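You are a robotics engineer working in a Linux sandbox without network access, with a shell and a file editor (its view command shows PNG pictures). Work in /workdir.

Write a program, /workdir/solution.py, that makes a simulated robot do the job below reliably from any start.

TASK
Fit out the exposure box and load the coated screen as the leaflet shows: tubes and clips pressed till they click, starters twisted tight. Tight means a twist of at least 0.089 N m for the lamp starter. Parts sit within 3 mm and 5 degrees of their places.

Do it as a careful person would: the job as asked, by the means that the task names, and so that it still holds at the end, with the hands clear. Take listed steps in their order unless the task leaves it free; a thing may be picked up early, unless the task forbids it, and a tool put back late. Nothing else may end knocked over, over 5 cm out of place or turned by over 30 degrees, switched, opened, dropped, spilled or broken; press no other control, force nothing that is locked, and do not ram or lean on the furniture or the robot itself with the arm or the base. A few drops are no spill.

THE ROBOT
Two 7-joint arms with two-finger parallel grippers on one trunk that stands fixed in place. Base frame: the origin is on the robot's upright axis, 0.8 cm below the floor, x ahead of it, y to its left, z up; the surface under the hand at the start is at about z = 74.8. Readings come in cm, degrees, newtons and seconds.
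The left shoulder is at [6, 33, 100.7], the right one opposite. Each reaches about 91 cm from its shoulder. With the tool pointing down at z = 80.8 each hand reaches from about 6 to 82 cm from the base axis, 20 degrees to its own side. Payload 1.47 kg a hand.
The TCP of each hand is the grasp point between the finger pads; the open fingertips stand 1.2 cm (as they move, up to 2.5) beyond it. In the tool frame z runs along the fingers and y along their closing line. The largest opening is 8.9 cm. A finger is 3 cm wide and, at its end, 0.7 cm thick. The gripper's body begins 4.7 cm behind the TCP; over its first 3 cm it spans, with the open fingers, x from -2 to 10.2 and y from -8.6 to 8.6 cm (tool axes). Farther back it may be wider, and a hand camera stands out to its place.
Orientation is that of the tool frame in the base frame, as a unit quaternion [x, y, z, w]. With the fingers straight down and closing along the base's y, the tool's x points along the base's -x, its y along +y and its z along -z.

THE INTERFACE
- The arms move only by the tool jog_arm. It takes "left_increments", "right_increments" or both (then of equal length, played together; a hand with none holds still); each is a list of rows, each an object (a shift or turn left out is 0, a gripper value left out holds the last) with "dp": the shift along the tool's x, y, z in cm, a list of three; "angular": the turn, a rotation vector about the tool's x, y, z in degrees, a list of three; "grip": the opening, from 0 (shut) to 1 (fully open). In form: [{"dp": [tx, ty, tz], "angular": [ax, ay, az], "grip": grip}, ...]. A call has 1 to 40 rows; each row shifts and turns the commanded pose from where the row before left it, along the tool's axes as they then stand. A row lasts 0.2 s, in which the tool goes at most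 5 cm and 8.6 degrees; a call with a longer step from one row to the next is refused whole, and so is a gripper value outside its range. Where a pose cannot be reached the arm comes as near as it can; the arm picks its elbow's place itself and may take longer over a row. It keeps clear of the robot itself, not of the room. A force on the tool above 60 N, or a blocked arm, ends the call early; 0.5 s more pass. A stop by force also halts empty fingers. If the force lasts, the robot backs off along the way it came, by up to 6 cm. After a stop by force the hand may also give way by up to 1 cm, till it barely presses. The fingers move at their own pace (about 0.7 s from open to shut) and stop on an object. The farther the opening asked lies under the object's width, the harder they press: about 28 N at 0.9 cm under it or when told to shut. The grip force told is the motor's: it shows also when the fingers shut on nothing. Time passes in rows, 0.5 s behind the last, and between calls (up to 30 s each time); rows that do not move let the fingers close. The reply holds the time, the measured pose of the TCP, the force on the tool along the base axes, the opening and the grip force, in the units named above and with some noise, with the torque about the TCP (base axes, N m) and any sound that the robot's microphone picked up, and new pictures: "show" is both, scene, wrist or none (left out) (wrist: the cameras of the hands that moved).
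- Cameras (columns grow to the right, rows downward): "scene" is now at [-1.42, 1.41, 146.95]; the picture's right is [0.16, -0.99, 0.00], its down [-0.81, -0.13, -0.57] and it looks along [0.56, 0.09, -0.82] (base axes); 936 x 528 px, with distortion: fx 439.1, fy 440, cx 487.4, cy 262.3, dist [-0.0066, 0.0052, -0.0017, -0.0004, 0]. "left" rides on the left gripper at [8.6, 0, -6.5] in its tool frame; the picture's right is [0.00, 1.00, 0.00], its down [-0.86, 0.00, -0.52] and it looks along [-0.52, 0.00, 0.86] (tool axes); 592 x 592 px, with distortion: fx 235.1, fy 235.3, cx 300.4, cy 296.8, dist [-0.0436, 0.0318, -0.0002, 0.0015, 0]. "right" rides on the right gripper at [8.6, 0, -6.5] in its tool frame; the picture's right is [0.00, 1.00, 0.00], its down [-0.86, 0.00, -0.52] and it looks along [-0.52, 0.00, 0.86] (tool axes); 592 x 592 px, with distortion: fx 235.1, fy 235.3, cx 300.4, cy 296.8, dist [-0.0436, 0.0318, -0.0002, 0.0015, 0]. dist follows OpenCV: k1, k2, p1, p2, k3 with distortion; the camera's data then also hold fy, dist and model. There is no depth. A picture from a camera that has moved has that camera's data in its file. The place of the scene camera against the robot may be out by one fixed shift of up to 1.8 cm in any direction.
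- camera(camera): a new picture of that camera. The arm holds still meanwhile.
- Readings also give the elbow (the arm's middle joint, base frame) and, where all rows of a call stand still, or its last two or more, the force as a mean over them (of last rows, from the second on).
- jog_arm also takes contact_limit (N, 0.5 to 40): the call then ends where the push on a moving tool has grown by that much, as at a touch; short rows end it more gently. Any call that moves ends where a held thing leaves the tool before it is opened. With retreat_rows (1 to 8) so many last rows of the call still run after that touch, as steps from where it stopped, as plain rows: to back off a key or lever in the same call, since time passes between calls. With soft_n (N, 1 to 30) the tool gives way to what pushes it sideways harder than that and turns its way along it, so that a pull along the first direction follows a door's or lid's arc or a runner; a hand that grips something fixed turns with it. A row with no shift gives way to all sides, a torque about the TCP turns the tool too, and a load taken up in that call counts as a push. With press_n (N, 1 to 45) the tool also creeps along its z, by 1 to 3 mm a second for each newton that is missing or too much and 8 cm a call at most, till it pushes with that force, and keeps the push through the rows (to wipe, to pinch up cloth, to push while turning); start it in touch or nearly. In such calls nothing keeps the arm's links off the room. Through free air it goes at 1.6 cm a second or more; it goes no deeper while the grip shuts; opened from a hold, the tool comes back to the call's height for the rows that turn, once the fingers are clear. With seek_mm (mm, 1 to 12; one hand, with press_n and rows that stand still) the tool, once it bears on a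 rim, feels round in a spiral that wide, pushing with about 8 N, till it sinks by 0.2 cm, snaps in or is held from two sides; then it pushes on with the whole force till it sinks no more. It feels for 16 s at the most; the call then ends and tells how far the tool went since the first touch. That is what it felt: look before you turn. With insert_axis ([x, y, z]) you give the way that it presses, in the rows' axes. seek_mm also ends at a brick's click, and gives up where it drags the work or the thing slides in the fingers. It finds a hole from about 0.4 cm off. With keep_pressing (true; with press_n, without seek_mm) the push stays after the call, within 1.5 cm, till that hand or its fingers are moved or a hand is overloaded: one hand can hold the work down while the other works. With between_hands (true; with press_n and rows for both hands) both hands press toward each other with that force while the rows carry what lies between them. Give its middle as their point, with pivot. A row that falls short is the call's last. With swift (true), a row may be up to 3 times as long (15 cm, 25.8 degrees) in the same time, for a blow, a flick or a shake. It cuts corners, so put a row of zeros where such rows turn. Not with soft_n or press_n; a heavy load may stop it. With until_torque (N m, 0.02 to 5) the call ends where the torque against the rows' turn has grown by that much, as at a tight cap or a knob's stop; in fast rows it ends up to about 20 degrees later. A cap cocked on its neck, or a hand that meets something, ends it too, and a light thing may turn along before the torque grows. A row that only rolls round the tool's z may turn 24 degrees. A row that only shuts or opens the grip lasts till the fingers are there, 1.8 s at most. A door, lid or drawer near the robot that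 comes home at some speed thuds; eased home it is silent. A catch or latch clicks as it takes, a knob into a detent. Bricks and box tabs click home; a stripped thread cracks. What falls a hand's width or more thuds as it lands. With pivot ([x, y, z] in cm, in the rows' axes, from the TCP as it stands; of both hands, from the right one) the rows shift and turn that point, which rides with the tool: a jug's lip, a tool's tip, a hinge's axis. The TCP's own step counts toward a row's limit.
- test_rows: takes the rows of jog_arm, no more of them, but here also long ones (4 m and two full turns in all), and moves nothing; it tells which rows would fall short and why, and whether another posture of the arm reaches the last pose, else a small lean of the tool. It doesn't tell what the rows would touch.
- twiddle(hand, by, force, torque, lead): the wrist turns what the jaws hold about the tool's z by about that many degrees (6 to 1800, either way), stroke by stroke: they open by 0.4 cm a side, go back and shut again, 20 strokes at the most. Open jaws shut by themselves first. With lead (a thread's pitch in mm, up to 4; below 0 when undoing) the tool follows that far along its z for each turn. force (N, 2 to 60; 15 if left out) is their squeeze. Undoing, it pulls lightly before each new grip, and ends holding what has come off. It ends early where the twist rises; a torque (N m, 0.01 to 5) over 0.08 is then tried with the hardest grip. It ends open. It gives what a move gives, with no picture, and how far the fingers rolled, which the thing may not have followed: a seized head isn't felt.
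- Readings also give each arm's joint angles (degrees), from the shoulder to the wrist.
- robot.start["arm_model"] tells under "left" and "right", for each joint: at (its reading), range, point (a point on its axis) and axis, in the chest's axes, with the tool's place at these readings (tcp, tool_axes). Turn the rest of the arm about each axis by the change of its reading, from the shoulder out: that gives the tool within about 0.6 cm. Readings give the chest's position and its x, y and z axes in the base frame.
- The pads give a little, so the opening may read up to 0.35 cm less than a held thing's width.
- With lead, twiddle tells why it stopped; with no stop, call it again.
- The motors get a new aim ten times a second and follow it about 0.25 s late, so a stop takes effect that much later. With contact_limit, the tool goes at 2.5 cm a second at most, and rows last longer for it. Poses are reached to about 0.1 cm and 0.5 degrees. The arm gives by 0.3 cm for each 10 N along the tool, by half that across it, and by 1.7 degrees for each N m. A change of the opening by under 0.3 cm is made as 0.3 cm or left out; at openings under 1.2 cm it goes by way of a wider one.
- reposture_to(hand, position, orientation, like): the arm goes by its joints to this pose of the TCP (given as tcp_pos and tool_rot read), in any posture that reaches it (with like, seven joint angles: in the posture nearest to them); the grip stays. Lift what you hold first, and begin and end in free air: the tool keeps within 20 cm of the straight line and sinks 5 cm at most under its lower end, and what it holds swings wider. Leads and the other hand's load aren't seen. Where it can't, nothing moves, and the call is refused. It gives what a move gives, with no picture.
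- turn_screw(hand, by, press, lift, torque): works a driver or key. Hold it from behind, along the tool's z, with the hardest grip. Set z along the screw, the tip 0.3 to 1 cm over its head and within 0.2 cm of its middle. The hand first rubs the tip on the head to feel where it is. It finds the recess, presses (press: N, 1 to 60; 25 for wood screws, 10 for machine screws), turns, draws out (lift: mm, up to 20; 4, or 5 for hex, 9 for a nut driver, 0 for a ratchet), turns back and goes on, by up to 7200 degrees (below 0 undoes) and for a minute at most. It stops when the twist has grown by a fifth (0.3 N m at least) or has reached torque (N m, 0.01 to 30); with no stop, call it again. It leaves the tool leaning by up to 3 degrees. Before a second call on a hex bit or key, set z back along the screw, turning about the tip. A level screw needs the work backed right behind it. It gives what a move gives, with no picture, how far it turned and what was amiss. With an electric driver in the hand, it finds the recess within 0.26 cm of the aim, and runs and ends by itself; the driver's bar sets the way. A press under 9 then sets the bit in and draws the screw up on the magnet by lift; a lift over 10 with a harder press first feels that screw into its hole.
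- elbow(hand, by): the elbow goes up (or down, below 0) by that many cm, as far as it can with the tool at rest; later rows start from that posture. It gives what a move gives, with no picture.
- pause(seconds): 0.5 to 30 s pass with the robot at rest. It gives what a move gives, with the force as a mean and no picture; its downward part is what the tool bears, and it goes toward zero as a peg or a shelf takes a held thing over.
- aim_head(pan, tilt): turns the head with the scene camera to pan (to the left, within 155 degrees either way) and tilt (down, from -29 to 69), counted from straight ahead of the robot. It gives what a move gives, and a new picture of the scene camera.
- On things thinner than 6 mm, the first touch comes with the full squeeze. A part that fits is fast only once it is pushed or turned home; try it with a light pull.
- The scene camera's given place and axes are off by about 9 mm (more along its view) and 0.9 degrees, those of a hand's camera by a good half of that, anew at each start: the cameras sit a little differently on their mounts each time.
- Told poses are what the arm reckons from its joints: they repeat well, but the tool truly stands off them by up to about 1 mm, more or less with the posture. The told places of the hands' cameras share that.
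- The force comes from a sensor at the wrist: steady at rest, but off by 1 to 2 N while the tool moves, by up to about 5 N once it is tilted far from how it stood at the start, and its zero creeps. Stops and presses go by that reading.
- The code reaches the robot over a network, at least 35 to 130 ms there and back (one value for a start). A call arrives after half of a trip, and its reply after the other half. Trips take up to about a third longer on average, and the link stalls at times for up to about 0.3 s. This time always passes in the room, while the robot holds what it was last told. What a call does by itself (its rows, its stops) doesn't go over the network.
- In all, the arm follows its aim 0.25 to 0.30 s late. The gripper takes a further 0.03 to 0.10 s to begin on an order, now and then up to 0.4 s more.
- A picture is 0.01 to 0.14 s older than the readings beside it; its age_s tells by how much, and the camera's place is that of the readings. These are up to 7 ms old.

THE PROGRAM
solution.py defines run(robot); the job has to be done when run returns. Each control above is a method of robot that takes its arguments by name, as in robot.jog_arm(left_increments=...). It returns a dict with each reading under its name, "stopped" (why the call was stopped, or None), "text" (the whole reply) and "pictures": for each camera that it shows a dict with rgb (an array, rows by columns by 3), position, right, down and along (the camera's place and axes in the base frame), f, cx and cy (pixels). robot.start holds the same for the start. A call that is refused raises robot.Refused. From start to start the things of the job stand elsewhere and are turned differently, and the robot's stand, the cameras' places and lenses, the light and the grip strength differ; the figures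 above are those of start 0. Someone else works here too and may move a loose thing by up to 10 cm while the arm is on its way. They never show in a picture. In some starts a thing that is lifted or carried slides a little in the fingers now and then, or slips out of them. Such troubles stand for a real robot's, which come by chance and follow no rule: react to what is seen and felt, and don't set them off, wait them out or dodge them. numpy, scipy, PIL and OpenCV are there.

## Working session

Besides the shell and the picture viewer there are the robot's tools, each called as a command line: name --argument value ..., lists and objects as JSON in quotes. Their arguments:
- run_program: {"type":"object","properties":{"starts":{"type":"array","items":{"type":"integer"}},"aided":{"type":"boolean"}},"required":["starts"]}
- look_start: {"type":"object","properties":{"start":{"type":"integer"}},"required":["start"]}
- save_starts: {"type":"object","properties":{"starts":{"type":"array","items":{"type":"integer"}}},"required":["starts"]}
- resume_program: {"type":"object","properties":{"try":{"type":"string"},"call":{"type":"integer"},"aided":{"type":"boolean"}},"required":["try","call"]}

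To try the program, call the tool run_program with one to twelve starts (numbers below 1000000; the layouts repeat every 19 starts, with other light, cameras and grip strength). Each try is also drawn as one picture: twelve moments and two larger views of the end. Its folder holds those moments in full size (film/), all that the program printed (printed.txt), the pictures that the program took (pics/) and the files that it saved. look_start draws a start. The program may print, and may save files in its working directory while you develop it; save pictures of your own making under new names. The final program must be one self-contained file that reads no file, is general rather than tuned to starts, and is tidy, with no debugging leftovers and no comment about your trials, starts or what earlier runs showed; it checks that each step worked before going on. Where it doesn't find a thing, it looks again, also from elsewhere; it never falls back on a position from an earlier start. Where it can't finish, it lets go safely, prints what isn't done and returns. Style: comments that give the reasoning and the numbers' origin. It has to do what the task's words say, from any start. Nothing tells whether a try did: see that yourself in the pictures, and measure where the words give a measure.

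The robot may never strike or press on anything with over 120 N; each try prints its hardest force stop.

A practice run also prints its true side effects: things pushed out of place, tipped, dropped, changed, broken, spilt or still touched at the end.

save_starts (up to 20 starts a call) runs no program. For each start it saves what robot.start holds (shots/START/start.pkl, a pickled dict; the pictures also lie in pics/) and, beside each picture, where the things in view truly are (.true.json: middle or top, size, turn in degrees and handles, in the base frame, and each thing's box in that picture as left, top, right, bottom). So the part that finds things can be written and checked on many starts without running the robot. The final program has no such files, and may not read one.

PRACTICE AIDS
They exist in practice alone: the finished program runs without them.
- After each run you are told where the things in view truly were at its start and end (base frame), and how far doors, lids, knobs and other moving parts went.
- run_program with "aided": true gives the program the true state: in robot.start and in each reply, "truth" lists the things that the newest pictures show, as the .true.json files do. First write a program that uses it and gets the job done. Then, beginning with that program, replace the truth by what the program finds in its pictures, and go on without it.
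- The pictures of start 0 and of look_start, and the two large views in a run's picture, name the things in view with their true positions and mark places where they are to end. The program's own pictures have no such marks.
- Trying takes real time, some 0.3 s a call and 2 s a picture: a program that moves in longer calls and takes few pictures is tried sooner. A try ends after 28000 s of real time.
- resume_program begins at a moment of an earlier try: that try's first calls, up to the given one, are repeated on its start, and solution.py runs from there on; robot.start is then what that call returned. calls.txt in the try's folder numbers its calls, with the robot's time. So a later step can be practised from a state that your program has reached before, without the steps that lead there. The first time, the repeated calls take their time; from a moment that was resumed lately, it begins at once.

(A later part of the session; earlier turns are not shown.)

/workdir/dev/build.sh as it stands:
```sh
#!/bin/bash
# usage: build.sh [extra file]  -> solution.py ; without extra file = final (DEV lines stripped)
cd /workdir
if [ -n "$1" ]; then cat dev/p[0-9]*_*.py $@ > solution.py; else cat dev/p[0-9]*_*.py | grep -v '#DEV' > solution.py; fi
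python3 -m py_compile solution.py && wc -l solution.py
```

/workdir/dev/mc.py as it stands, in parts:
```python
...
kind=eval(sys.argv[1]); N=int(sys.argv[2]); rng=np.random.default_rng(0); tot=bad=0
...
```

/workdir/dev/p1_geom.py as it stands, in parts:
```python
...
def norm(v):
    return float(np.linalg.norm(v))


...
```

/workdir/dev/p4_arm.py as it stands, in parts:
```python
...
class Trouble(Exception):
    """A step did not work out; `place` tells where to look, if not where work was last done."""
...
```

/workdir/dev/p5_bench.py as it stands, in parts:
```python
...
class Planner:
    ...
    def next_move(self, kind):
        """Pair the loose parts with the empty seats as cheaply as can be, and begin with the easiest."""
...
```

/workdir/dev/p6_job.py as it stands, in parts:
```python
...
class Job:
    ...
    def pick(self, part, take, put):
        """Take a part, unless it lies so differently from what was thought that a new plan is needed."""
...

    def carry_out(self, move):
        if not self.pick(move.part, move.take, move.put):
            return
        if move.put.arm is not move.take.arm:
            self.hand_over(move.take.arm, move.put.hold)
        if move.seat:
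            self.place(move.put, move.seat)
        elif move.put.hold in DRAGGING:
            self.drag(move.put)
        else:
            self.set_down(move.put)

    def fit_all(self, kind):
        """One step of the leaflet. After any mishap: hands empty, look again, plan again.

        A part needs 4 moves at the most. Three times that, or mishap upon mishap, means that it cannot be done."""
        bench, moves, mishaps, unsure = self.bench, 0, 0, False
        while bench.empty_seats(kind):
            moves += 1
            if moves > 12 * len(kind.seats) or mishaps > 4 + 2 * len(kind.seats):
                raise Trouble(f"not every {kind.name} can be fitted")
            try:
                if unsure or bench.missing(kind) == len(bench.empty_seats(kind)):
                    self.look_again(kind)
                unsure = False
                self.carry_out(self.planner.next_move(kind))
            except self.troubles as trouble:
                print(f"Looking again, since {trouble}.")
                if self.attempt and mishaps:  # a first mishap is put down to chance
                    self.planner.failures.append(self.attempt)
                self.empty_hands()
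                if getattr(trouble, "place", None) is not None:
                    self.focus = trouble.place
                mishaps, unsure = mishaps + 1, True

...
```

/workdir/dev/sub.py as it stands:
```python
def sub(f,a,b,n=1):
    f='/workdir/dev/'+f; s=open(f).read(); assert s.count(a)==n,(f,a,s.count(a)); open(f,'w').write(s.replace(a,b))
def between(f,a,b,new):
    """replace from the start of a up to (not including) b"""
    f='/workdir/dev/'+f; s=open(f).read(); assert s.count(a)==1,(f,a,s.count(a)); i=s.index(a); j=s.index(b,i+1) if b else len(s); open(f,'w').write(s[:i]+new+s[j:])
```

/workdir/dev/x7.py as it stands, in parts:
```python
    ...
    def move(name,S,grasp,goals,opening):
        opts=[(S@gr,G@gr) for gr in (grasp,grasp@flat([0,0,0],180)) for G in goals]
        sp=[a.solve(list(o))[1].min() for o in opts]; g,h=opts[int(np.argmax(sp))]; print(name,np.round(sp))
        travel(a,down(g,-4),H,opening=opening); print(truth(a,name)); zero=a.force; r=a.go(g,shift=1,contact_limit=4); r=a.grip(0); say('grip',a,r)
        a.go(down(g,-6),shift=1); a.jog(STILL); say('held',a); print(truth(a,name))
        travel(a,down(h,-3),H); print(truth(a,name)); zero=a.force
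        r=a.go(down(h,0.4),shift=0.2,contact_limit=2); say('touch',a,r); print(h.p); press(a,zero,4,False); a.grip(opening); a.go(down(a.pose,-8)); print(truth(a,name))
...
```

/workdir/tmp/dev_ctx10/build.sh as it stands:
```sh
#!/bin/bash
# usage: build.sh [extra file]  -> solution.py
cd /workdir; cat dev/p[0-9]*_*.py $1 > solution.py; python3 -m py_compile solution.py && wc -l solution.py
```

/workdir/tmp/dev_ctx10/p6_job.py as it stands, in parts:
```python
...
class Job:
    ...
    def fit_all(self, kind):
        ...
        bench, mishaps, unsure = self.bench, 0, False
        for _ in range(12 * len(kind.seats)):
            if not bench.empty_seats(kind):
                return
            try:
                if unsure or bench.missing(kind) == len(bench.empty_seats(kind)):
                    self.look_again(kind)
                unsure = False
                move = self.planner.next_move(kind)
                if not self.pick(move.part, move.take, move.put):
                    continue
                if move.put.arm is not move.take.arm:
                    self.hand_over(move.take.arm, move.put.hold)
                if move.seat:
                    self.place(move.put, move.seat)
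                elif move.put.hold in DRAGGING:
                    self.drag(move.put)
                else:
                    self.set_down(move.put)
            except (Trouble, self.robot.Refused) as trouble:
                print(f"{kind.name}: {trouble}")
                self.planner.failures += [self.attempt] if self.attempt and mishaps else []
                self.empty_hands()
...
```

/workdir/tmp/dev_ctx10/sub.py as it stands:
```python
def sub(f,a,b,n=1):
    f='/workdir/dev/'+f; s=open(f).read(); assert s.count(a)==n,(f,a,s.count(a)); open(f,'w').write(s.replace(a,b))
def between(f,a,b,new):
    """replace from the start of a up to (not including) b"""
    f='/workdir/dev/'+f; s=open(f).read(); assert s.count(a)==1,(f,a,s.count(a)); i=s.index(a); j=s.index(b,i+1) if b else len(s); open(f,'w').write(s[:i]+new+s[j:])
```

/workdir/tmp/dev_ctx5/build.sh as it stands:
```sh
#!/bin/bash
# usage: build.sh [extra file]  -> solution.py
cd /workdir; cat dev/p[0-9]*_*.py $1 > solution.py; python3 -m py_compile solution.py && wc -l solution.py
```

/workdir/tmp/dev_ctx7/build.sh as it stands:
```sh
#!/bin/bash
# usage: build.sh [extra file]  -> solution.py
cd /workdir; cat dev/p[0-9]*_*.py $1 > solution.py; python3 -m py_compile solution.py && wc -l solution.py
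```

```bash
cd /workdir/dev && grep -n "carry_out" *.py | cut -c1-140; python3 - <<'EOF'
from sub import *
sub('p6_job.py','''    def carry_out(self, move):
        if not self.pick(move.part, move.take, move.put):
            return
        if move.put.arm''','''    def deliver(self, move):
        """What is left of a move once its part is held."""
        if move.put.arm''',1)
sub('p6_job.py','''Three times that, or mishap upon mishap, means that it cannot be done."""
        bench, moves, mishaps, unsure = self.bench, 0, 0, False''','''Four times that, or mishap upon mishap, means that it cannot be done."""
        bench, moves, mishaps, replans, unsure = self.bench, 0, 0, 0, False''',1)
sub('p6_job.py','moves > 12 * len','moves > 16 * len',1)
sub('p6_job.py','''                self.carry_out(self.planner.next_move(kind))
''','''                move = self.planner.next_move(kind)
                replans = 0 if self.pick(move.part, move.take, move.put) else replans + 1
                if not replans:
                    self.deliver(move)
                elif replans > 2:
                    raise Trouble(f"the {kind.name} seems to lie differently at each look")
''',1)
sub('p6_job.py','mishaps, unsure = mishaps + 1, True','mishaps, replans, unsure = mishaps + 1, 0, True',1)
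EOF
cd /workdir; sed -n '/def deliver/,/def inspect/p' dev/p6_job.py; cat dev/mc.py
```

```text
p6_job.py:501:    def carry_out(self, move):
p6_job.py:526:                self.carry_out(self.planner.next_move(kind))
    def deliver(self, move):
        """What is left of a move once its part is held."""
        if move.put.arm is not move.take.arm:
            self.hand_over(move.take.arm, move.put.hold)
        if move.seat:
            self.place(move.put, move.seat)
        elif move.put.hold in DRAGGING:
            self.drag(move.put)
        else:
            self.set_down(move.put)

    def fit_all(self, kind):
        """One step of the leaflet. After any mishap: hands empty, look again, plan again.

        A part needs 4 moves at the most. Four times that, or mishap upon mishap, means that it cannot be done."""
        bench, moves, mishaps, replans, unsure = self.bench, 0, 0, 0, False
        while bench.empty_seats(kind):
            moves += 1
            if moves > 16 * len(kind.seats) or mishaps > 4 + 2 * len(kind.seats):
                raise Trouble(f"not every {kind.name} can be fitted")
            try:
                if unsure or bench.missing(kind) == len(bench.empty_seats(kind)):
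                    self.look_again(kind)
                unsure = False
                move = self.planner.next_move(kind)
                replans = 0 if self.pick(move.part, move.take, move.put) else replans + 1
                if not replans:
                    self.deliver(move)
                elif replans > 2:
                    raise Trouble(f"the {kind.name} seems to lie differently at each look")
            except self.troubles as trouble:
                print(f"Looking again, since {trouble}.")
                if self.attempt and mishaps:  # a first mishap is put down to chance
                    self.planner.failures.append(self.attempt)
                self.empty_hands()
                if getattr(trouble, "place", None) is not None:
                    self.focus = trouble.place
                mishaps, replans, unsure = mishaps + 1, 0, True

    def inspect(self):
"""mc.py KIND n layouts... : move a part of that kind by 8 cm in n directions; is there a plan?"""
import sys; sys.path.insert(0,'/workdir/dev')
from setup_dry import *
kind=eval(sys.argv[1]); N=int(sys.argv[2]); rng=np.random.default_rng(0); tot=bad=0
for s in map(int,sys.argv[3:]):
    J,B,P=setup(s)
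    for k in ORDER[:ORDER.index(kind)]:
        B.loose=[p for p in B.loose if p.kind is not k]
        for x in k.seats: B.fitted[x]=k.at(B.base(k).pose@x)
    parts=[p for p in B.loose if p.kind is kind]; rest=[p for p in B.loose if p.kind is not kind]; out=[]
    for n in range(N):
        p=parts[rng.integers(len(parts))]; q=kind.at(p.pose.moved(flat(yaw=360*n/N)([8,0,0])))
        B.loose=rest+[q]
        if B.gap(q.pose(q.cloud),q)<0.3: out.append('-'); continue
        tot+=1
        try: m=P.next_move(kind); out.append('%.0f'%m.cost)
        except Trouble: bad+=1; out.append('X%.0f'%min(norm((q.pose.p-a.shoulder)[:2]) for a in J.arms))
    print(s,' '.join(out),flush=True)
print(kind.name,bad,tot)
```

```bash
cd /workdir && dev/build.sh && cp solution.py tmp/solution_048.py && awk 'length>120' solution.py | wc -l; for s in 121 122; do mkdir -p data/047_start$s; cp -r runs/047_start$s/pics data/047_start$s/; done
```

```text
2035 solution.py
0
```

run_program --starts '[127,128,129,130,131,132,133,135,136,137,138,139]'

```text
start 127: the program ran to its end; ended at 1445 s after 881 calls; force stops 0; side effects: none; picture: runs/048_start127/film.png
truly, at the start (base frame, cm): exposure box middle [62.2, 8.9, 77.0], turned -99.0 degrees; acrylic pane middle [55.5, 50.0, 75.2], turned -98.0 degrees; coated screen middle [81.3, 48.7, 74.8], turned 91.0 degrees; pressure pad middle [77.6, -33.5, 76.4], turned 51.0 degrees; steel weight middle [68.8, -14.3, 76.8], turned -22.0 degrees; steel weight middle [60.9, -24.2, 76.8], turned 83.0 degrees; lamp tube middle [39.2, -23.8, 75.0], turned -97.0 degrees; lamp tube middle [43.8, -24.4, 75.0], turned -97.0 degrees; lamp tube middle [48.5, -25.1, 75.0], turned -97.0 degrees; lamp starter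 middle [57.4, -36.9, 74.7], turned 120.0 degrees; lamp starter middle [55.3, -19.8, 75.5], turned 83.0 degrees; lamp starter middle [55.9, -24.7, 74.7], turned 105.0 degrees; pane clip middle [53.8, -31.0, 74.6], turned 83.0 degrees; pane clip middle [47.0, -38.9, 74.6], turned -16.0 degrees; pane clip middle [60.2, -31.8, 74.6], turned 83.0 degrees; pane clip middle [60.7, -46.9, 74.0], turned 74.0 degrees
truly, at the end (base frame, cm): exposure box middle [62.2, 8.9, 77.0], turned -99.0 degrees; acrylic pane middle [62.1, 8.8, 80.8], turned -99.0 degrees; coated screen middle [62.1, 8.8, 80.9], turned -100.0 degrees; pressure pad middle [62.2, 8.9, 82.7], turned 80.0 degrees; steel weight middle [63.5, 16.8, 86.1], turned 29.0 degrees; steel weight middle [60.9, 1.1, 86.1], turned 102.0 degrees; lamp tube middle [62.7, 11.9, 76.2], turned -99.0 degrees; lamp tube middle [68.8, 10.9, 76.2], turned -99.0 degrees; lamp tube middle [56.5, 12.9, 76.2], turned -99.0 degrees; lamp starter middle [54.1, -2.1, 76.9], turned -22.0 degrees; pane clip middle [76.9, 17.7, 80.7], turned 65.0 degrees; pane clip middle [51.0, 21.9, 80.7], turned 139.0 degrees; pane clip middle [47.5, 0.2, 80.7], turned 104.0 degrees; pane clip middle [73.3, -4.1, 80.7], turned 173.0 degrees
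Looking again, since the pane clip is not where it was.
All parts are fitted.

start 128: the program ran to its end; ended at 1499 s after 866 calls; force stops 0; side effects: none; picture: runs/048_start128/film.png
truly, at the start (base frame, cm): exposure box middle [57.6, 32.6, 78.4], turned -84.0 degrees; acrylic pane middle [44.7, 72.0, 76.6], turned -87.0 degrees; coated screen middle [75.4, 78.4, 76.2], turned -13.0 degrees; pressure pad middle [83.9, 0.1, 77.8], turned 180.0 degrees; steel weight middle [65.3, 8.8, 78.2], turned 94.0 degrees; steel weight middle [65.8, 0.8, 78.2], turned 94.0 degrees; lamp tube middle [44.4, -3.1, 76.4], turned -86.0 degrees; lamp tube middle [49.1, -2.8, 76.4], turned -86.0 degrees; lamp tube middle [53.8, -2.5, 76.4], turned -86.0 degrees; lamp starter middle [59.1, 9.4, 76.9], turned 94.0 degrees; lamp starter middle [59.4, 4.0, 76.9], turned 94.0 degrees; lamp starter middle [59.7, -1.4, 76.9], turned 94.0 degrees; pane clip middle [60.1, -7.3, 76.0], turned 94.0 degrees; pane clip middle [57.6, -17.0, 75.9], turned 151.0 degrees; pane clip middle [66.6, -6.9, 76.0], turned 94.0 degrees; pane clip middle [68.2, -12.3, 76.0], turned 151.0 degrees
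truly, at the end (base frame, cm): exposure box middle [57.5, 32.6, 78.4], turned -84.0 degrees; acrylic pane middle [57.6, 32.5, 82.2], turned 96.0 degrees; coated screen middle [57.6, 32.6, 82.3], turned -84.0 degrees; pressure pad middle [57.5, 32.6, 84.1], turned 96.0 degrees; steel weight middle [58.5, 24.5, 87.5], turned 104.0 degrees; steel weight middle [56.7, 40.5, 87.5], turned 130.0 degrees; lamp tube middle [63.4, 36.2, 77.6], turned -84.0 degrees; lamp tube middle [51.1, 34.9, 77.6], turned -84.0 degrees; lamp starter middle [64.9, 21.1, 78.3], turned 69.0 degrees; lamp starter middle [52.6, 19.8, 78.3], turned 55.0 degrees; pane clip middle [69.4, 44.9, 82.2], turned 119.0 degrees; pane clip middle [43.4, 42.2, 82.2], turned 135.0 degrees; pane clip middle [71.7, 23.0, 82.2], turned 105.0 degrees; pane clip middle [45.6, 20.3, 82.2], turned -173.0 degrees; pane board middle [54.1, 72.5, 74.8], turned -87.0 degrees
Looking again, since the coated screen is not where it was.
All parts are fitted.

start 129: the program ran to its end; ended at 1374 s after 857 calls; force stops 0; side effects: none; picture: runs/048_start129/film.png
truly, at the start (base frame, cm): exposure box middle [59.1, 12.1, 77.1], turned -3.0 degrees; acrylic pane middle [50.8, 54.1, 75.3], turned 93.0 degrees; coated screen middle [73.9, 45.9, 74.9], turned -91.0 degrees; pressure pad middle [77.1, -30.0, 76.5], turned -93.0 degrees; steel weight middle [66.0, -9.0, 76.6], turned -131.0 degrees; steel weight middle [61.3, -22.2, 76.9], turned 88.0 degrees; lamp tube middle [39.5, -23.9, 75.1], turned -92.0 degrees; lamp tube middle [44.2, -24.1, 75.1], turned -92.0 degrees; lamp tube middle [48.9, -24.3, 75.1], turned -92.0 degrees; lamp starter middle [59.9, -30.2, 74.8],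 turned 80.0 degrees; lamp starter middle [55.2, -18.4, 75.6], turned 88.0 degrees; lamp starter middle [55.7, -25.4, 74.8], turned 81.0 degrees; pane clip middle [54.8, -29.7, 74.7], turned 88.0 degrees; pane clip middle [54.5, -36.0, 74.7], turned 88.0 degrees; pane clip middle [65.9, -33.1, 74.7], turned 9.0 degrees; pane clip middle [67.4, -42.2, 74.1], turned 24.0 degrees
truly, at the end (base frame, cm): exposure box middle [59.1, 12.1, 77.1], turned -3.0 degrees; acrylic pane middle [59.0, 12.0, 80.9], turned -3.0 degrees; coated screen middle [59.1, 12.0, 81.0], turned 177.0 degrees; pressure pad middle [59.1, 12.1, 82.8], turned -4.0 degrees; steel weight middle [67.2, 11.5, 86.2], turned -178.0 degrees; steel weight middle [51.2, 12.7, 86.2], turned 114.0 degrees; lamp tube middle [56.1, 12.3, 76.3], turned -3.0 degrees; lamp tube middle [56.5, 18.4, 76.3], turned -3.0 degrees; lamp tube middle [55.8, 6.1, 76.3], turned 177.0 degrees; lamp starter middle [71.7, 17.6, 77.0], turned -55.0 degrees; pane clip middle [70.9, 24.5, 80.9], turned 84.0 degrees; pane clip middle [47.4, -0.4, 80.9], turned 129.0 degrees; pane clip middle [69.3, -1.6, 80.9], turned 94.0 degrees; pane clip middle [48.9, 25.8, 80.9], turned 139.0 degrees
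All parts are fitted.

start 130: the program ran to its end; ended at 1118 s after 722 calls; force stops 0; side effects: none; picture: runs/048_start130/film.png
truly, at the start (base frame, cm): exposure box middle [46.4, 29.3, 77.5], turned -3.0 degrees; acrylic pane middle [36.9, 66.5, 75.7], turned -86.0 degrees; coated screen middle [59.9, 68.3, 75.3], turned -86.0 degrees; pressure pad middle [74.7, -4.9, 76.9], turned 55.0 degrees; steel weight middle [57.1, 10.1, 77.0], turned 89.0 degrees; steel weight middle [58.2, -1.5, 77.3], turned -178.0 degrees; lamp tube middle [35.7, -8.1, 75.4], turned -84.0 degrees; lamp tube middle [40.3, -7.7, 75.4], turned -84.0 degrees; lamp tube middle [45.0, -7.2, 75.4], turned -84.0 degrees; lamp starter middle [49.9, 4.8, 76.0], turned 96.0 degrees; lamp starter middle [50.4, -0.6, 76.0], turned 96.0 degrees; lamp starter middle [51.0, -6.0, 76.0], turned 96.0 degrees; pane clip middle [51.5, -11.8, 75.1], turned 96.0 degrees; pane clip middle [56.6, -19.2, 75.1], turned -169.0 degrees; pane clip middle [58.0, -11.2, 75.1], turned 96.0 degrees; pane clip middle [62.4, -27.6, 74.5], turned -100.0 degrees
truly, at the end (base frame, cm): exposure box middle [46.4, 29.4, 77.5], turned -3.0 degrees; acrylic pane middle [46.3, 29.3, 81.3], turned 177.0 degrees; coated screen middle [46.3, 29.4, 81.4], turned 178.0 degrees; pressure pad middle [46.2, 29.4, 83.2], turned -2.0 degrees; steel weight middle [38.2, 29.6, 86.6], turned 126.0 degrees; steel weight middle [54.3, 29.0, 86.6], turned -153.0 degrees; lamp tube middle [43.6, 35.7, 76.7], turned -3.0 degrees; lamp tube middle [43.4, 29.5, 76.7], turned -2.0 degrees; lamp tube middle [43.1, 23.3, 76.7], turned 177.0 degrees; lamp starter middle [58.8, 35.0, 77.4], turned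 108.0 degrees; lamp starter middle [58.3, 22.6, 77.4], turned 77.0 degrees; pane clip middle [57.9, 42.0, 81.2], turned 153.0 degrees; pane clip middle [36.0, 42.9, 81.2], turned 143.0 degrees; pane clip middle [56.8, 15.8, 81.2], turned 123.0 degrees; pane clip middle [34.8, 16.8, 81.2], turned -44.0 degrees; pane board middle [46.3, 67.2, 73.9], turned -86.0 degrees
All parts are fitted.

start 131: the program ran to its end; ended at 1476 s after 919 calls; force stops 0; side effects: none; picture: runs/048_start131/film.png
truly, at the start (base frame, cm): exposure box middle [52.7, 25.0, 77.1], turned 17.0 degrees; acrylic pane middle [37.6, 60.4, 75.4], turned -71.0 degrees; coated screen middle [62.0, 70.6, 74.9], turned 90.0 degrees; pressure pad middle [81.1, -4.5, 76.6], turned 23.0 degrees; steel weight middle [70.6, 5.3, 77.0], turned 158.0 degrees; steel weight middle [64.5, -7.5, 77.0], turned 104.0 degrees; lamp tube middle [44.1, -15.3, 75.1], turned -76.0 degrees; lamp tube middle [48.7, -14.1, 75.1], turned -76.0 degrees; lamp tube middle [53.2, -12.9, 75.1], turned -76.0 degrees; lamp starter middle [68.2, -16.5, 74.9], turned 53.0 degrees; lamp starter middle [57.6, -5.5, 75.6], turned 104.0 degrees; lamp starter middle [56.8, -10.4, 74.9], turned -117.0 degrees; pane clip middle [61.9, -17.5, 74.8], turned -34.0 degrees; pane clip middle [55.6, -27.2, 74.7], turned -157.0 degrees; pane clip middle [50.0, 1.5, 74.6], turned -53.0 degrees; pane clip middle [75.5, -27.1, 74.2], turned -157.0 degrees
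truly, at the end (base frame, cm): exposure box middle [52.6, 25.0, 77.1], turned 17.0 degrees; acrylic pane middle [52.6, 24.9, 81.0], turned -163.0 degrees; coated screen middle [52.7, 25.0, 81.0], turned 17.0 degrees; pressure pad middle [52.6, 24.9, 82.9], turned 17.0 degrees; steel weight middle [60.3, 27.3, 86.2], turned 175.0 degrees; steel weight middle [45.0, 22.7, 86.2], turned 121.0 degrees; lamp tube middle [48.0, 30.0, 76.3], turned 17.0 degrees; lamp tube middle [49.8, 24.1, 76.3], turned 17.0 degrees; lamp tube middle [51.6, 18.2, 76.3], turned 17.0 degrees; lamp starter middle [62.5, 34.4, 77.0], turned -52.0 degrees; pane clip middle [38.3, 34.3, 80.9], turned 121.0 degrees; pane clip middle [67.0, 15.6, 80.9], turned -21.0 degrees; pane clip middle [59.4, 40.7, 80.9], turned 24.0 degrees; pane clip middle [45.9, 9.2, 80.9], turned -110.0 degrees; pane board middle [43.0, 62.8, 73.5], turned -76.0 degrees
Looking again, since the pane clip is not where it was.
All parts are fitted.

start 132: the program ran to its end; ended at 1426 s after 860 calls; force stops 0; side effects: none; picture: runs/048_start132/film.png
truly, at the start (base frame, cm): exposure box middle [51.4, 23.5, 78.3], turned -87.0 degrees; acrylic pane middle [42.5, 64.3, 76.5], turned -86.0 degrees; coated screen middle [71.8, 69.9, 76.1], turned 108.0 degrees; pressure pad middle [69.9, -18.6, 77.8], turned 101.0 degrees; steel weight middle [59.0, -0.4, 78.1], turned -141.0 degrees; steel weight middle [58.1, -11.8, 78.1], turned 80.0 degrees; lamp tube middle [35.3, -13.9, 76.2], turned -86.0 degrees; lamp tube middle [40.0, -13.6, 76.2], turned -86.0 degrees; lamp tube middle [44.7, -13.3, 76.2], turned -86.0 degrees; lamp starter middle [48.5, 2.5, 75.7], turned 129.0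 degrees; lamp starter middle [50.3, -6.8, 76.8], turned 94.0 degrees; lamp starter middle [50.7, -12.2, 76.8], turned 94.0 degrees; pane clip middle [51.1, -18.1, 75.9], turned 94.0 degrees; pane clip middle [41.7, -27.4, 75.9], turned 59.0 degrees; pane clip middle [57.6, -17.6, 75.9], turned 94.0 degrees; pane clip middle [58.2, -32.5, 75.3], turned -164.0 degrees
truly, at the end (base frame, cm): exposure box middle [51.4, 23.6, 78.3], turned -87.0 degrees; acrylic pane middle [51.3, 23.7, 82.1], turned -87.0 degrees; coated screen middle [51.4, 23.6, 82.2], turned -88.0 degrees; pressure pad middle [51.4, 23.6, 84.0], turned 92.0 degrees; steel weight middle [51.1, 31.6, 87.4], turned -109.0 degrees; steel weight middle [51.6, 15.6, 87.4], turned 98.0 degrees; lamp tube middle [57.4, 26.8, 77.5], turned -87.0 degrees; lamp tube middle [45.1, 26.3, 77.5], turned -87.0 degrees; lamp starter middle [58.1, 11.7, 78.2], turned 12.0 degrees; lamp starter middle [51.9, 11.4, 78.2], turned 66.0 degrees; lamp starter middle [45.7, 11.1, 78.2], turned 67.0 degrees; pane clip middle [64.0, 35.1, 82.0], turned 123.0 degrees; pane clip middle [65.0, 13.2, 82.0], turned 104.0 degrees; pane clip middle [37.8, 34.0, 82.0], turned -97.0 degrees; pane clip middle [38.8, 12.0, 82.0], turned -114.0 degrees; pane board middle [51.8, 65.0, 74.7], turned -86.0 degrees
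All parts are fitted.

start 133: the program ran to its end; ended at 1200 s after 748 calls; force stops 0; side effects: none; picture: runs/048_start133/film.png
truly, at the start (base frame, cm): exposure box middle [46.5, 22.0, 78.7], turned -6.0 degrees; acrylic pane middle [35.3, 63.0, 77.0], turned -90.0 degrees; coated screen middle [67.6, 64.8, 76.5], turned 40.0 degrees; pressure pad middle [65.3, -19.4, 78.2], turned 102.0 degrees; steel weight middle [50.3, -0.9, 78.6], turned 90.0 degrees; steel weight middle [50.3, -8.9, 78.6], turned 90.0 degrees; lamp tube middle [28.7, -11.3, 76.7], turned -90.0 degrees; lamp tube middle [33.4, -11.3, 76.7], turned -90.0 degrees; lamp tube middle [38.1, -11.3, 76.7], turned -90.0 degrees; lamp starter middle [55.2, -17.6, 76.5], turned 155.0 degrees; lamp starter middle [44.1, -5.3, 77.2], turned 90.0 degrees; lamp starter middle [45.1, -9.1, 76.5], turned -77.0 degrees; pane clip middle [42.7, -15.7, 76.4], turned 90.0 degrees; pane clip middle [44.0, -22.9, 76.4], turned 90.0 degrees; pane clip middle [50.6, -16.6, 76.4], turned 90.0 degrees; pane clip middle [54.7, -31.6, 75.8], turned -8.0 degrees
truly, at the end (base frame, cm): exposure box middle [46.5, 22.1, 78.7], turned -6.0 degrees; acrylic pane middle [46.5, 22.1, 82.6], turned 174.0 degrees; coated screen middle [46.6, 22.1, 82.6], turned -6.0 degrees; pressure pad middle [46.5, 22.1, 84.5], turned -6.0 degrees; steel weight middle [54.5, 21.3, 87.8], turned 99.0 degrees; steel weight middle [38.6, 22.9, 87.8], turned 114.0 degrees; lamp tube middle [44.2, 28.6, 77.9], turned -6.0 degrees; lamp tube middle [43.5, 22.4, 77.9], turned -6.0 degrees; lamp tube middle [42.9, 16.2, 77.9], turned -6.0 degrees; lamp starter middle [59.3, 27.0, 78.6], turned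 -31.0 degrees; pane clip middle [34.2, 10.2, 82.5], turned 114.0 degrees; pane clip middle [58.8, 34.0, 82.5], turned 145.0 degrees; pane clip middle [36.9, 36.3, 82.5], turned 143.0 degrees; pane clip middle [56.1, 7.9, 82.5], turned 27.0 degrees; pane board middle [44.7, 62.9, 75.1], turned -90.0 degrees
All parts are fitted.

start 135: the program ran to its end; ended at 1488 s after 878 calls; force stops 0; side effects: none; picture: runs/048_start135/film.png
truly, at the start (base frame, cm): exposure box middle [63.0, 26.4, 78.7], turned 170.0 degrees; acrylic pane middle [64.7, 69.6, 77.0], turned -104.0 degrees; coated screen middle [87.1, 64.1, 76.5], turned -104.0 degrees; pressure pad middle [73.3, -9.6, 78.2], turned -101.0 degrees; steel weight middle [65.6, 2.7, 78.6], turned 79.0 degrees; steel weight middle [64.0, -5.2, 78.6], turned 79.0 degrees; lamp tube middle [42.3, -3.4, 76.7], turned -101.0 degrees; lamp tube middle [46.9, -4.3, 76.7], turned -101.0 degrees; lamp tube middle [51.5, -5.2, 76.7], turned -101.0 degrees; lamp starter middle [49.5, 8.8, 76.5], turned -4.0 degrees; lamp starter middle [58.6, -0.4, 77.2], turned 79.0 degrees; lamp starter middle [55.6, -6.1, 76.5], turned 31.0 degrees; pane clip middle [56.9, -12.2, 76.4], turned -115.0 degrees; pane clip middle [43.9, -18.5, 76.2], turned -161.0 degrees; pane clip middle [62.8, -12.8, 76.4], turned 79.0 degrees; pane clip middle [63.3, -30.6, 75.8], turned -53.0 degrees
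truly, at the end (base frame, cm): exposure box middle [62.8, 26.4, 78.7], turned 170.0 degrees; acrylic pane middle [62.8, 26.4, 82.6], turned 171.0 degrees; coated screen middle [62.8, 26.4, 82.6], turned 171.0 degrees; pressure pad middle [62.9, 26.5, 84.5], turned -10.0 degrees; steel weight middle [70.8, 25.1, 87.8], turned 99.0 degrees; steel weight middle [55.1, 27.7, 87.8], turned 100.0 degrees; lamp tube middle [66.8, 32.0, 77.9], turned -10.0 degrees; lamp tube middle [64.7, 19.8, 77.9], turned -9.0 degrees; lamp starter middle [51.8, 34.6, 78.6], turned -15.0 degrees; lamp starter middle [49.8, 22.3, 78.6], turned 39.0 degrees; pane clip middle [71.5, 11.7, 82.5], turned -136.0 degrees; pane clip middle [54.2, 41.2, 82.5], turned -52.0 degrees; pane clip middle [75.9, 37.5, 82.5], turned 125.0 degrees; pane clip middle [49.8, 15.3, 82.5], turned -5.0 degrees
Looking again, since the pane clip is not where it was.
Looking again, since no hand can take the pane clip to its place.
Looking again, since the pressure pad is not in its place.
All parts are fitted.

start 136: the program ran to its end; ended at 1416 s after 862 calls; force stops 0; side effects: none; picture: runs/048_start136/film.png
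truly, at the start (base frame, cm): exposure box middle [62.5, 14.6, 77.5], turned 156.0 degrees; acrylic pane middle [66.2, 56.3, 75.7], turned -105.0 degrees; coated screen middle [88.9, 53.0, 75.3], turned 80.0 degrees; pressure pad middle [72.2, -24.0, 77.0], turned -104.0 degrees; steel weight middle [65.1, -11.4, 77.3], turned 76.0 degrees; steel weight middle [64.1, -20.7, 77.3], turned -105.0 degrees; lamp tube middle [41.5, -16.4, 75.5], turned -104.0 degrees; lamp tube middle [46.1, -17.5, 75.5], turned -104.0 degrees; lamp tube middle [50.7, -18.6, 75.5], turned -104.0 degrees; lamp starter middle [57.9, -8.2, 75.3], turned -13.0 degrees; lamp starter middle [58.0, -14.2, 76.0], turned 76.0 degrees; lamp starter middle [56.7, -19.4, 76.0], turned 76.0 degrees; pane clip middle [55.3, -25.1, 75.1], turned 76.0 degrees; pane clip middle [49.3, -33.1, 75.1], turned -7.0 degrees; pane clip middle [61.6, -26.7, 75.1], turned 76.0 degrees; pane clip middle [55.2, -42.1, 74.5], turned 48.0 degrees
truly, at the end (base frame, cm): exposure box middle [62.5, 14.6, 77.5], turned 156.0 degrees; acrylic pane middle [62.6, 14.7, 81.3], turned 156.0 degrees; coated screen middle [62.6, 14.6, 81.4], turned -24.0 degrees; pressure pad middle [62.6, 14.7, 83.2], turned -24.0 degrees; steel weight middle [69.9, 11.4, 86.6], turned 82.0 degrees; steel weight middle [55.4, 18.1, 86.6], turned -99.0 degrees; lamp tube middle [62.7, 7.7, 76.7], turned -24.0 degrees; lamp tube middle [67.8, 19.0, 76.7], turned -24.0 degrees; lamp starter middle [53.9, 25.3, 77.4], turned -48.0 degrees; lamp starter middle [48.8, 14.0, 77.4], turned 52.0 degrees; pane clip middle [77.9, 22.0, 81.3], turned 109.0 degrees; pane clip middle [57.9, 31.1, 81.3], turned -16.0 degrees; pane clip middle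 [67.1, -1.9, 81.3], turned 82.0 degrees; pane clip middle [47.1, 7.2, 81.3], turned 116.0 degrees
All parts are fitted.

start 137: the program ran to its end; ended at 1173 s after 757 calls; force stops 0; side effects: none; picture: runs/048_start137/film.png
truly, at the start (base frame, cm): exposure box middle [62.3, -2.3, 78.7], turned -12.0 degrees; acrylic pane middle [62.4, 35.8, 76.9], turned -99.0 degrees; coated screen middle [85.1, 32.1, 76.5], turned -99.0 degrees; pressure pad middle [71.5, -41.7, 78.2], turned -130.0 degrees; steel weight middle [61.3, -27.5, 78.5], turned 76.0 degrees; steel weight middle [59.3, -35.3, 78.5], turned 76.0 degrees; lamp tube middle [37.7, -32.5, 76.7], turned -104.0 degrees; lamp tube middle [42.3, -33.6, 76.7], turned -104.0 degrees; lamp tube middle [46.9, -34.7, 76.7], turned -104.0 degrees; lamp starter middle [55.5, -21.0, 76.2], turned 79.0 degrees; lamp starter middle [54.2, -30.3, 77.2], turned 76.0 degrees; lamp starter middle [52.9, -35.5, 77.2], turned 76.0 degrees; pane clip middle [41.7, -18.6, 76.2], turned -63.0 degrees; pane clip middle [51.9, -48.7, 76.3], turned -94.0 degrees; pane clip middle [57.8, -42.8, 76.3], turned 76.0 degrees; pane clip middle [58.5, -60.7, 75.7], turned 40.0 degrees
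truly, at the end (base frame, cm): exposure box middle [62.3, -2.2, 78.7], turned -12.0 degrees; acrylic pane middle [62.4, -2.3, 82.5], turned -12.0 degrees; coated screen middle [62.4, -2.4, 82.6], turned 168.0 degrees; pressure pad middle [62.3, -2.4, 84.4], turned 168.0 degrees; steel weight middle [70.3, -4.0, 87.8], turned 48.0 degrees; steel weight middle [54.6, -0.6, 87.8], turned 109.0 degrees; lamp tube middle [58.1, -7.7, 77.9], turned 168.0 degrees; lamp tube middle [60.7, 4.4, 77.9], turned 168.0 degrees; lamp tube middle [59.4, -1.6, 77.9], turned 168.0 degrees; lamp starter middle [75.5, 1.3, 78.6], turned -62.0 degrees; pane clip middle [75.8, 8.3, 82.4], turned 12.0 degrees; pane clip middle [54.2, 12.8, 82.4], turned -25.0 degrees; pane clip middle [70.4, -17.3, 82.4], turned 125.0 degrees; pane clip middle [48.9, -12.8, 82.4], turned 86.0 degrees; lamp board middle [53.9, -36.5, 75.6], turned -104.0 degrees
All parts are fitted.

start 138: the program ran to its end; ended at 1425 s after 868 calls; force stops 0; side effects: none; picture: runs/048_start138/film.png
truly, at the start (base frame, cm): exposure box middle [59.7, 11.4, 77.5], turned 167.0 degrees; acrylic pane middle [64.9, 55.7, 75.7], turned -103.0 degrees; coated screen middle [91.5, 50.2, 75.3], turned -110.0 degrees; pressure pad middle [71.0, -33.6, 76.9], turned -45.0 degrees; steel weight middle [58.8, -12.4, 77.3], turned 75.0 degrees; steel weight middle [57.2, -18.4, 77.3], turned -89.0 degrees; lamp tube middle [35.3, -17.2, 75.5], turned -105.0 degrees; lamp tube middle [39.8, -18.3, 75.5], turned -105.0 degrees; lamp tube middle [44.4, -19.5, 75.5], turned -105.0 degrees; lamp starter middle [53.1, -9.9, 76.0], turned 75.0 degrees; lamp starter middle [52.5, -16.1, 75.2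], turned 72.0 degrees; lamp starter middle [50.4, -20.4, 76.0], turned 75.0 degrees; pane clip middle [48.9, -26.1, 75.1], turned 75.0 degrees; pane clip middle [36.8, -32.6, 75.0], turned -79.0 degrees; pane clip middle [54.1, -28.0, 75.1], turned -4.0 degrees; pane clip middle [53.6, -33.8, 75.1], turned 75.0 degrees
truly, at the end (base frame, cm): exposure box middle [59.6, 11.3, 77.5], turned 168.0 degrees; acrylic pane middle [59.6, 11.2, 81.3], turned 168.0 degrees; coated screen middle [59.7, 11.2, 81.4], turned 168.0 degrees; pressure pad middle [59.6, 11.2, 83.2], turned -13.0 degrees; steel weight middle [67.5, 9.4, 86.6], turned 92.0 degrees; steel weight middle [51.8, 13.1, 86.6], turned -57.0 degrees; lamp tube middle [62.5, 10.6, 76.7], turned -12.0 degrees; lamp tube middle [61.2, 4.6, 76.7], turned -12.0 degrees; lamp tube middle [63.8, 16.7, 76.7], turned -12.0 degrees; lamp starter middle [49.0, 19.9, 77.4], turned 47.0 degrees; lamp starter middle [46.3, 7.8, 77.4], turned 11.0 degrees; lamp starter middle [47.6, 13.9, 77.4], turned 48.0 degrees; pane clip middle [73.1, 21.7, 81.2], turned 128.0 degrees; pane clip middle [51.6, 26.4, 81.2], turned -135.0 degrees; pane clip middle [46.0, 0.8, 81.2], turned 43.0 degrees; pane clip middle [67.5, -3.9, 81.2], turned 108.0 degrees
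Looking again, since the pane clip is not where it was.
All parts are fitted.

start 139: the program ran to its end; ended at 1502 s after 912 calls; force stops 0; side effects: none; picture: runs/048_start139/film.png
truly, at the start (base frame, cm): exposure box middle [54.8, 21.5, 78.8], turned -93.0 degrees; acrylic pane middle [51.7, 62.2, 77.1], turned 85.0 degrees; coated screen middle [82.8, 67.4, 76.6], turned 57.0 degrees; pressure pad middle [77.9, -20.8, 78.3], turned -50.0 degrees; steel weight middle [62.0, -3.9, 78.7], turned 84.0 degrees; steel weight middle [61.2, -11.8, 78.7], turned 84.0 degrees; lamp tube middle [39.5, -12.2, 76.8], turned -96.0 degrees; lamp tube middle [44.1, -12.7, 76.8], turned -96.0 degrees; lamp tube middle [48.8, -13.1, 76.8], turned -96.0 degrees; lamp starter middle [55.9, -2.3, 77.3], turned 84.0 degrees; lamp starter middle [57.0, -6.6, 76.6], turned 77.0 degrees; lamp starter middle [56.5, -10.9, 76.6], turned 91.0 degrees; pane clip middle [54.6, -17.3, 76.5], turned 45.0 degrees; pane clip middle [47.1, -27.6, 76.4], turned -58.0 degrees; pane clip middle [60.8, -19.5, 76.5], turned 84.0 degrees; pane clip middle [57.4, -34.4, 75.9], turned -96.0 degrees
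truly, at the end (base frame, cm): exposure box middle [54.8, 21.5, 78.8], turned -94.0 degrees; acrylic pane middle [54.8, 21.5, 82.7], turned 86.0 degrees; coated screen middle [54.8, 21.5, 82.7], turned -94.0 degrees; pressure pad middle [54.9, 21.5, 84.6], turned 86.0 degrees; steel weight middle [54.3, 13.5, 87.9], turned 96.0 degrees; steel weight middle [55.5, 29.4, 87.9], turned 126.0 degrees; lamp tube middle [61.2, 24.1, 78.1], turned -93.0 degrees; lamp tube middle [48.8, 24.9, 78.1], turned -93.0 degrees; lamp starter middle [47.8, 9.7, 78.8], turned 51.0 degrees; lamp starter middle [60.2, 8.9, 78.8], turned 12.0 degrees; pane clip middle [42.4, 33.3, 82.6], turned 86.0 degrees; pane clip middle [67.2, 9.7, 82.6], turned -82.0 degrees; pane clip middle [68.6, 31.6, 82.6], turned 124.0 degrees; pane clip middle [41.0, 11.3, 82.6], turned -43.0 degrees
All parts are fitted.
```

```bash
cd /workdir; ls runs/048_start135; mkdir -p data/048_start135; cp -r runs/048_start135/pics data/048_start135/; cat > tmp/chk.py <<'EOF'
import numpy as np
# box, pane, screen, pad (x y z yaw); weights; clips; tubes; starters (x y z)
D={127:("62.2 8.9 77.0 -99;62.1 8.8 80.8 -99;62.1 8.8 80.9 -100;62.2 8.9 82.7 80","63.5 16.8 86.1;60.9 1.1 86.1","76.9 17.7 80.7;51.0 21.9 80.7;47.5 .2 80.7;73.3 -4.1 80.7","62.7 11.9 76.2;68.8 10.9 76.2;56.5 12.9 76.2","54.1 -2.1 76.9"),
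128:("57.5 32.6 78.4 -84;57.6 32.5 82.2 96;57.6 32.6 82.3 -84;57.5 32.6 84.1 96","58.5 24.5 87.5;56.7 40.5 87.5","69.4 44.9 82.2;43.4 42.2 82.2;71.7 23.0 82.2;45.6 20.3 82.2","63.4 36.2 77.6;51.1 34.9 77.6","64.9 21.1 78.3;52.6 19.8 78.3"),
129:("59.1 12.1 77.1 -3;59.0 12.0 80.9 -3;59.1 12.0 81.0 177;59.1 12.1 82.8 -4","67.2 11.5 86.2;51.2 12.7 86.2","70.9 24.5 80.9;47.4 -.4 80.9;69.3 -1.6 80.9;48.9 25.8 80.9","56.1 12.3 76.3;56.5 18.4 76.3;55.8 6.1 76.3","71.7 17.6 77.0"),
130:("46.4 29.4 77.5 -3;46.3 29.3 81.3 177;46.3 29.4 81.4 178;46.2 29.4 83.2 -2","38.2 29.6 86.6;54.3 29.0 86.6","57.9 42.0 81.2;36.0 42.9 81.2;56.8 15.8 81.2;34.8 16.8 81.2","43.6 35.7 76.7;43.4 29.5 76.7;43.1 23.3 76.7","58.8 35.0 77.4;58.3 22.6 77.4"),
131:("52.6 25.0 77.1 17;52.6 24.9 81.0 -163;52.7 25.0 81.0 17;52.6 24.9 82.9 17","60.3 27.3 86.2;45.0 22.7 86.2","38.3 34.3 80.9;67.0 15.6 80.9;59.4 40.7 80.9;45.9 9.2 80.9","48.0 30.0 76.3;49.8 24.1 76.3;51.6 18.2 76.3","62.5 34.4 77.0"),
132:("51.4 23.6 78.3 -87;51.3 23.7 82.1 -87;51.4 23.6 82.2 -88;51.4 23.6 84.0 92","51.1 31.6 87.4;51.6 15.6 87.4","64.0 35.1 82.0;65.0 13.2 82.0;37.8 34.0 82.0;38.8 12.0 82.0","57.4 26.8 77.5;45.1 26.3 77.5","58.1 11.7 78.2;51.9 11.4 78.2;45.7 11.1 78.2"),
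133:("46.5 22.1 78.7 -6;46.5 22.1 82.6 174;46.6 22.1 82.6 -6;46.5 22.1 84.5 -6","54.5 21.3 87.8;38.6 22.9 87.8","34.2 10.2 82.5;58.8 34.0 82.5;36.9 36.3 82.5;56.1 7.9 82.5","44.2 28.6 77.9;43.5 22.4 77.9;42.9 16.2 77.9","59.3 27.0 78.6"),
135:("62.8 26.4 78.7 170;62.8 26.4 82.6 171;62.8 26.4 82.6 171;62.9 26.5 84.5 -10","70.8 25.1 87.8;55.1 27.7 87.8","71.5 11.7 82.5;54.2 41.2 82.5;75.9 37.5 82.5;49.8 15.3 82.5","66.8 32.0 77.9;64.7 19.8 77.9","51.8 34.6 78.6;49.8 22.3 78.6"),
136:("62.5 14.6 77.5 156;62.6 14.7 81.3 156;62.6 14.6 81.4 -24;62.6 14.7 83.2 -24","69.9 11.4 86.6;55.4 18.1 86.6","77.9 22.0 81.3;57.9 31.1 81.3;67.1 -1.9 81.3;47.1 7.2 81.3","62.7 7.7 76.7;67.8 19.0 76.7","53.9 25.3 77.4;48.8 14.0 77.4"),
137:("62.3 -2.2 78.7 -12;62.4 -2.3 82.5 -12;62.4 -2.4 82.6 168;62.3 -2.4 84.4 168","70.3 -4.0 87.8;54.6 -.6 87.8","75.8 8.3 82.4;54.2 12.8 82.4;70.4 -17.3 82.4;48.9 -12.8 82.4","58.1 -7.7 77.9;60.7 4.4 77.9;59.4 -1.6 77.9","75.5 1.3 78.6"),
138:("59.6 11.3 77.5 168;59.6 11.2 81.3 168;59.7 11.2 81.4 168;59.6 11.2 83.2 -13","67.5 9.4 86.6;51.8 13.1 86.6","73.1 21.7 81.2;51.6 26.4 81.2;46.0 .8 81.2;67.5 -3.9 81.2","62.5 10.6 76.7;61.2 4.6 76.7;63.8 16.7 76.7","49.0 19.9 77.4;46.3 7.8 77.4;47.6 13.9 77.4"),
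139:("54.8 21.5 78.8 -94;54.8 21.5 82.7 86;54.8 21.5 82.7 -94;54.9 21.5 84.6 86","54.3 13.5 87.9;55.5 29.4 87.9","42.4 33.3 82.6;67.2 9.7 82.6;68.6 31.6 82.6;41.0 11.3 82.6","61.2 24.1 78.1;48.8 24.9 78.1","47.8 9.7 78.8;60.2 8.9 78.8")}
A=lambda s:np.array([[float(x) for x in r.split()] for r in s.split(';')])
S=[[(8,0),(-8,0)],[(j*11,k*13.1) for j in(-1,1) for k in(-1,1)],[(-3,y) for y in(-6.2,0,6.2)],[(12.2,y) for y in(-6.2,0,6.2)]]
for s,r in D.items():
    M=A(r[0]); b=M[0]
    def offs(i,yaw):
        a=np.radians(yaw); R=np.array([[np.cos(a),-np.sin(a)],[np.sin(a),np.cos(a)]]); L=(A(r[i+1])[:,:2]-b[:2])@R
        return np.linalg.norm(L[:,None]-np.array(S[i]),axis=2).min(1)
    yaw=min(b[3]+np.linspace(-.5,.5,11),key=lambda y:offs(1,y).sum())
    print(s,'pane/screen/pad',np.linalg.norm(M[1:,:2]-b[:2],axis=1).round(2),'deg',np.abs((M[1:,3]-b[3]+90)%180-90).max(),*('%s %.2f z%+.1f'%(n,offs(i,yaw).max(),(A(r[i+1])[:,2]-b[2]).max()) for i,n in enumerate(('weight','clip','tube','starter'))))
EOF
python3 tmp/chk.py
```

```text
calls.txt
film
film.png
pics
printed.txt
solution.py
127 pane/screen/pad [0.14 0.14 0.  ] deg 1.0 weight 0.10 z+9.1 clip 0.06 z+3.7 tube 0.08 z-0.8 starter 0.04 z-0.1
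128 pane/screen/pad [0.14 0.1  0.  ] deg 0.0 weight 0.23 z+9.1 clip 0.06 z+3.8 tube 0.09 z-0.8 starter 0.03 z-0.1
129 pane/screen/pad [0.14 0.1  0.  ] deg 1.0 weight 0.17 z+9.1 clip 0.09 z+3.8 tube 0.07 z-0.8 starter 0.06 z-0.1
130 pane/screen/pad [0.14 0.1  0.2 ] deg 1.0 weight 0.26 z+9.1 clip 0.09 z+3.7 tube 0.09 z-0.8 starter 0.08 z-0.1
131 pane/screen/pad [0.1 0.1 0.1] deg 0.0 weight 0.06 z+9.1 clip 0.09 z+3.8 tube 0.09 z-0.8 starter 0.08 z-0.1
132 pane/screen/pad [0.14 0.   0.  ] deg 1.0 weight 0.16 z+9.1 clip 0.08 z+3.7 tube 0.10 z-0.8 starter 0.07 z-0.1
133 pane/screen/pad [0.  0.1 0. ] deg 0.0 weight 0.06 z+9.1 clip 0.04 z+3.8 tube 0.05 z-0.8 starter 0.03 z-0.1
135 pane/screen/pad [0.   0.   0.14] deg 1.0 weight 0.19 z+9.1 clip 0.11 z+3.8 tube 0.04 z-0.8 starter 0.07 z-0.1
136 pane/screen/pad [0.14 0.1  0.14] deg 0.0 weight 0.27 z+9.1 clip 0.03 z+3.8 tube 0.03 z-0.8 starter 0.05 z-0.1
137 pane/screen/pad [0.14 0.22 0.2 ] deg 0.0 weight 0.24 z+9.1 clip 0.09 z+3.7 tube 0.11 z-0.8 starter 0.07 z-0.1
138 pane/screen/pad [0.1  0.14 0.1 ] deg 1.0 weight 0.21 z+9.1 clip 0.08 z+3.7 tube 0.07 z-0.8 starter 0.08 z-0.1
139 pane/screen/pad [0.  0.  0.1] deg 0.0 weight 0.21 z+9.1 clip 0.07 z+3.8 tube 0.02 z-0.7 starter 0.05 z+0.0
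```

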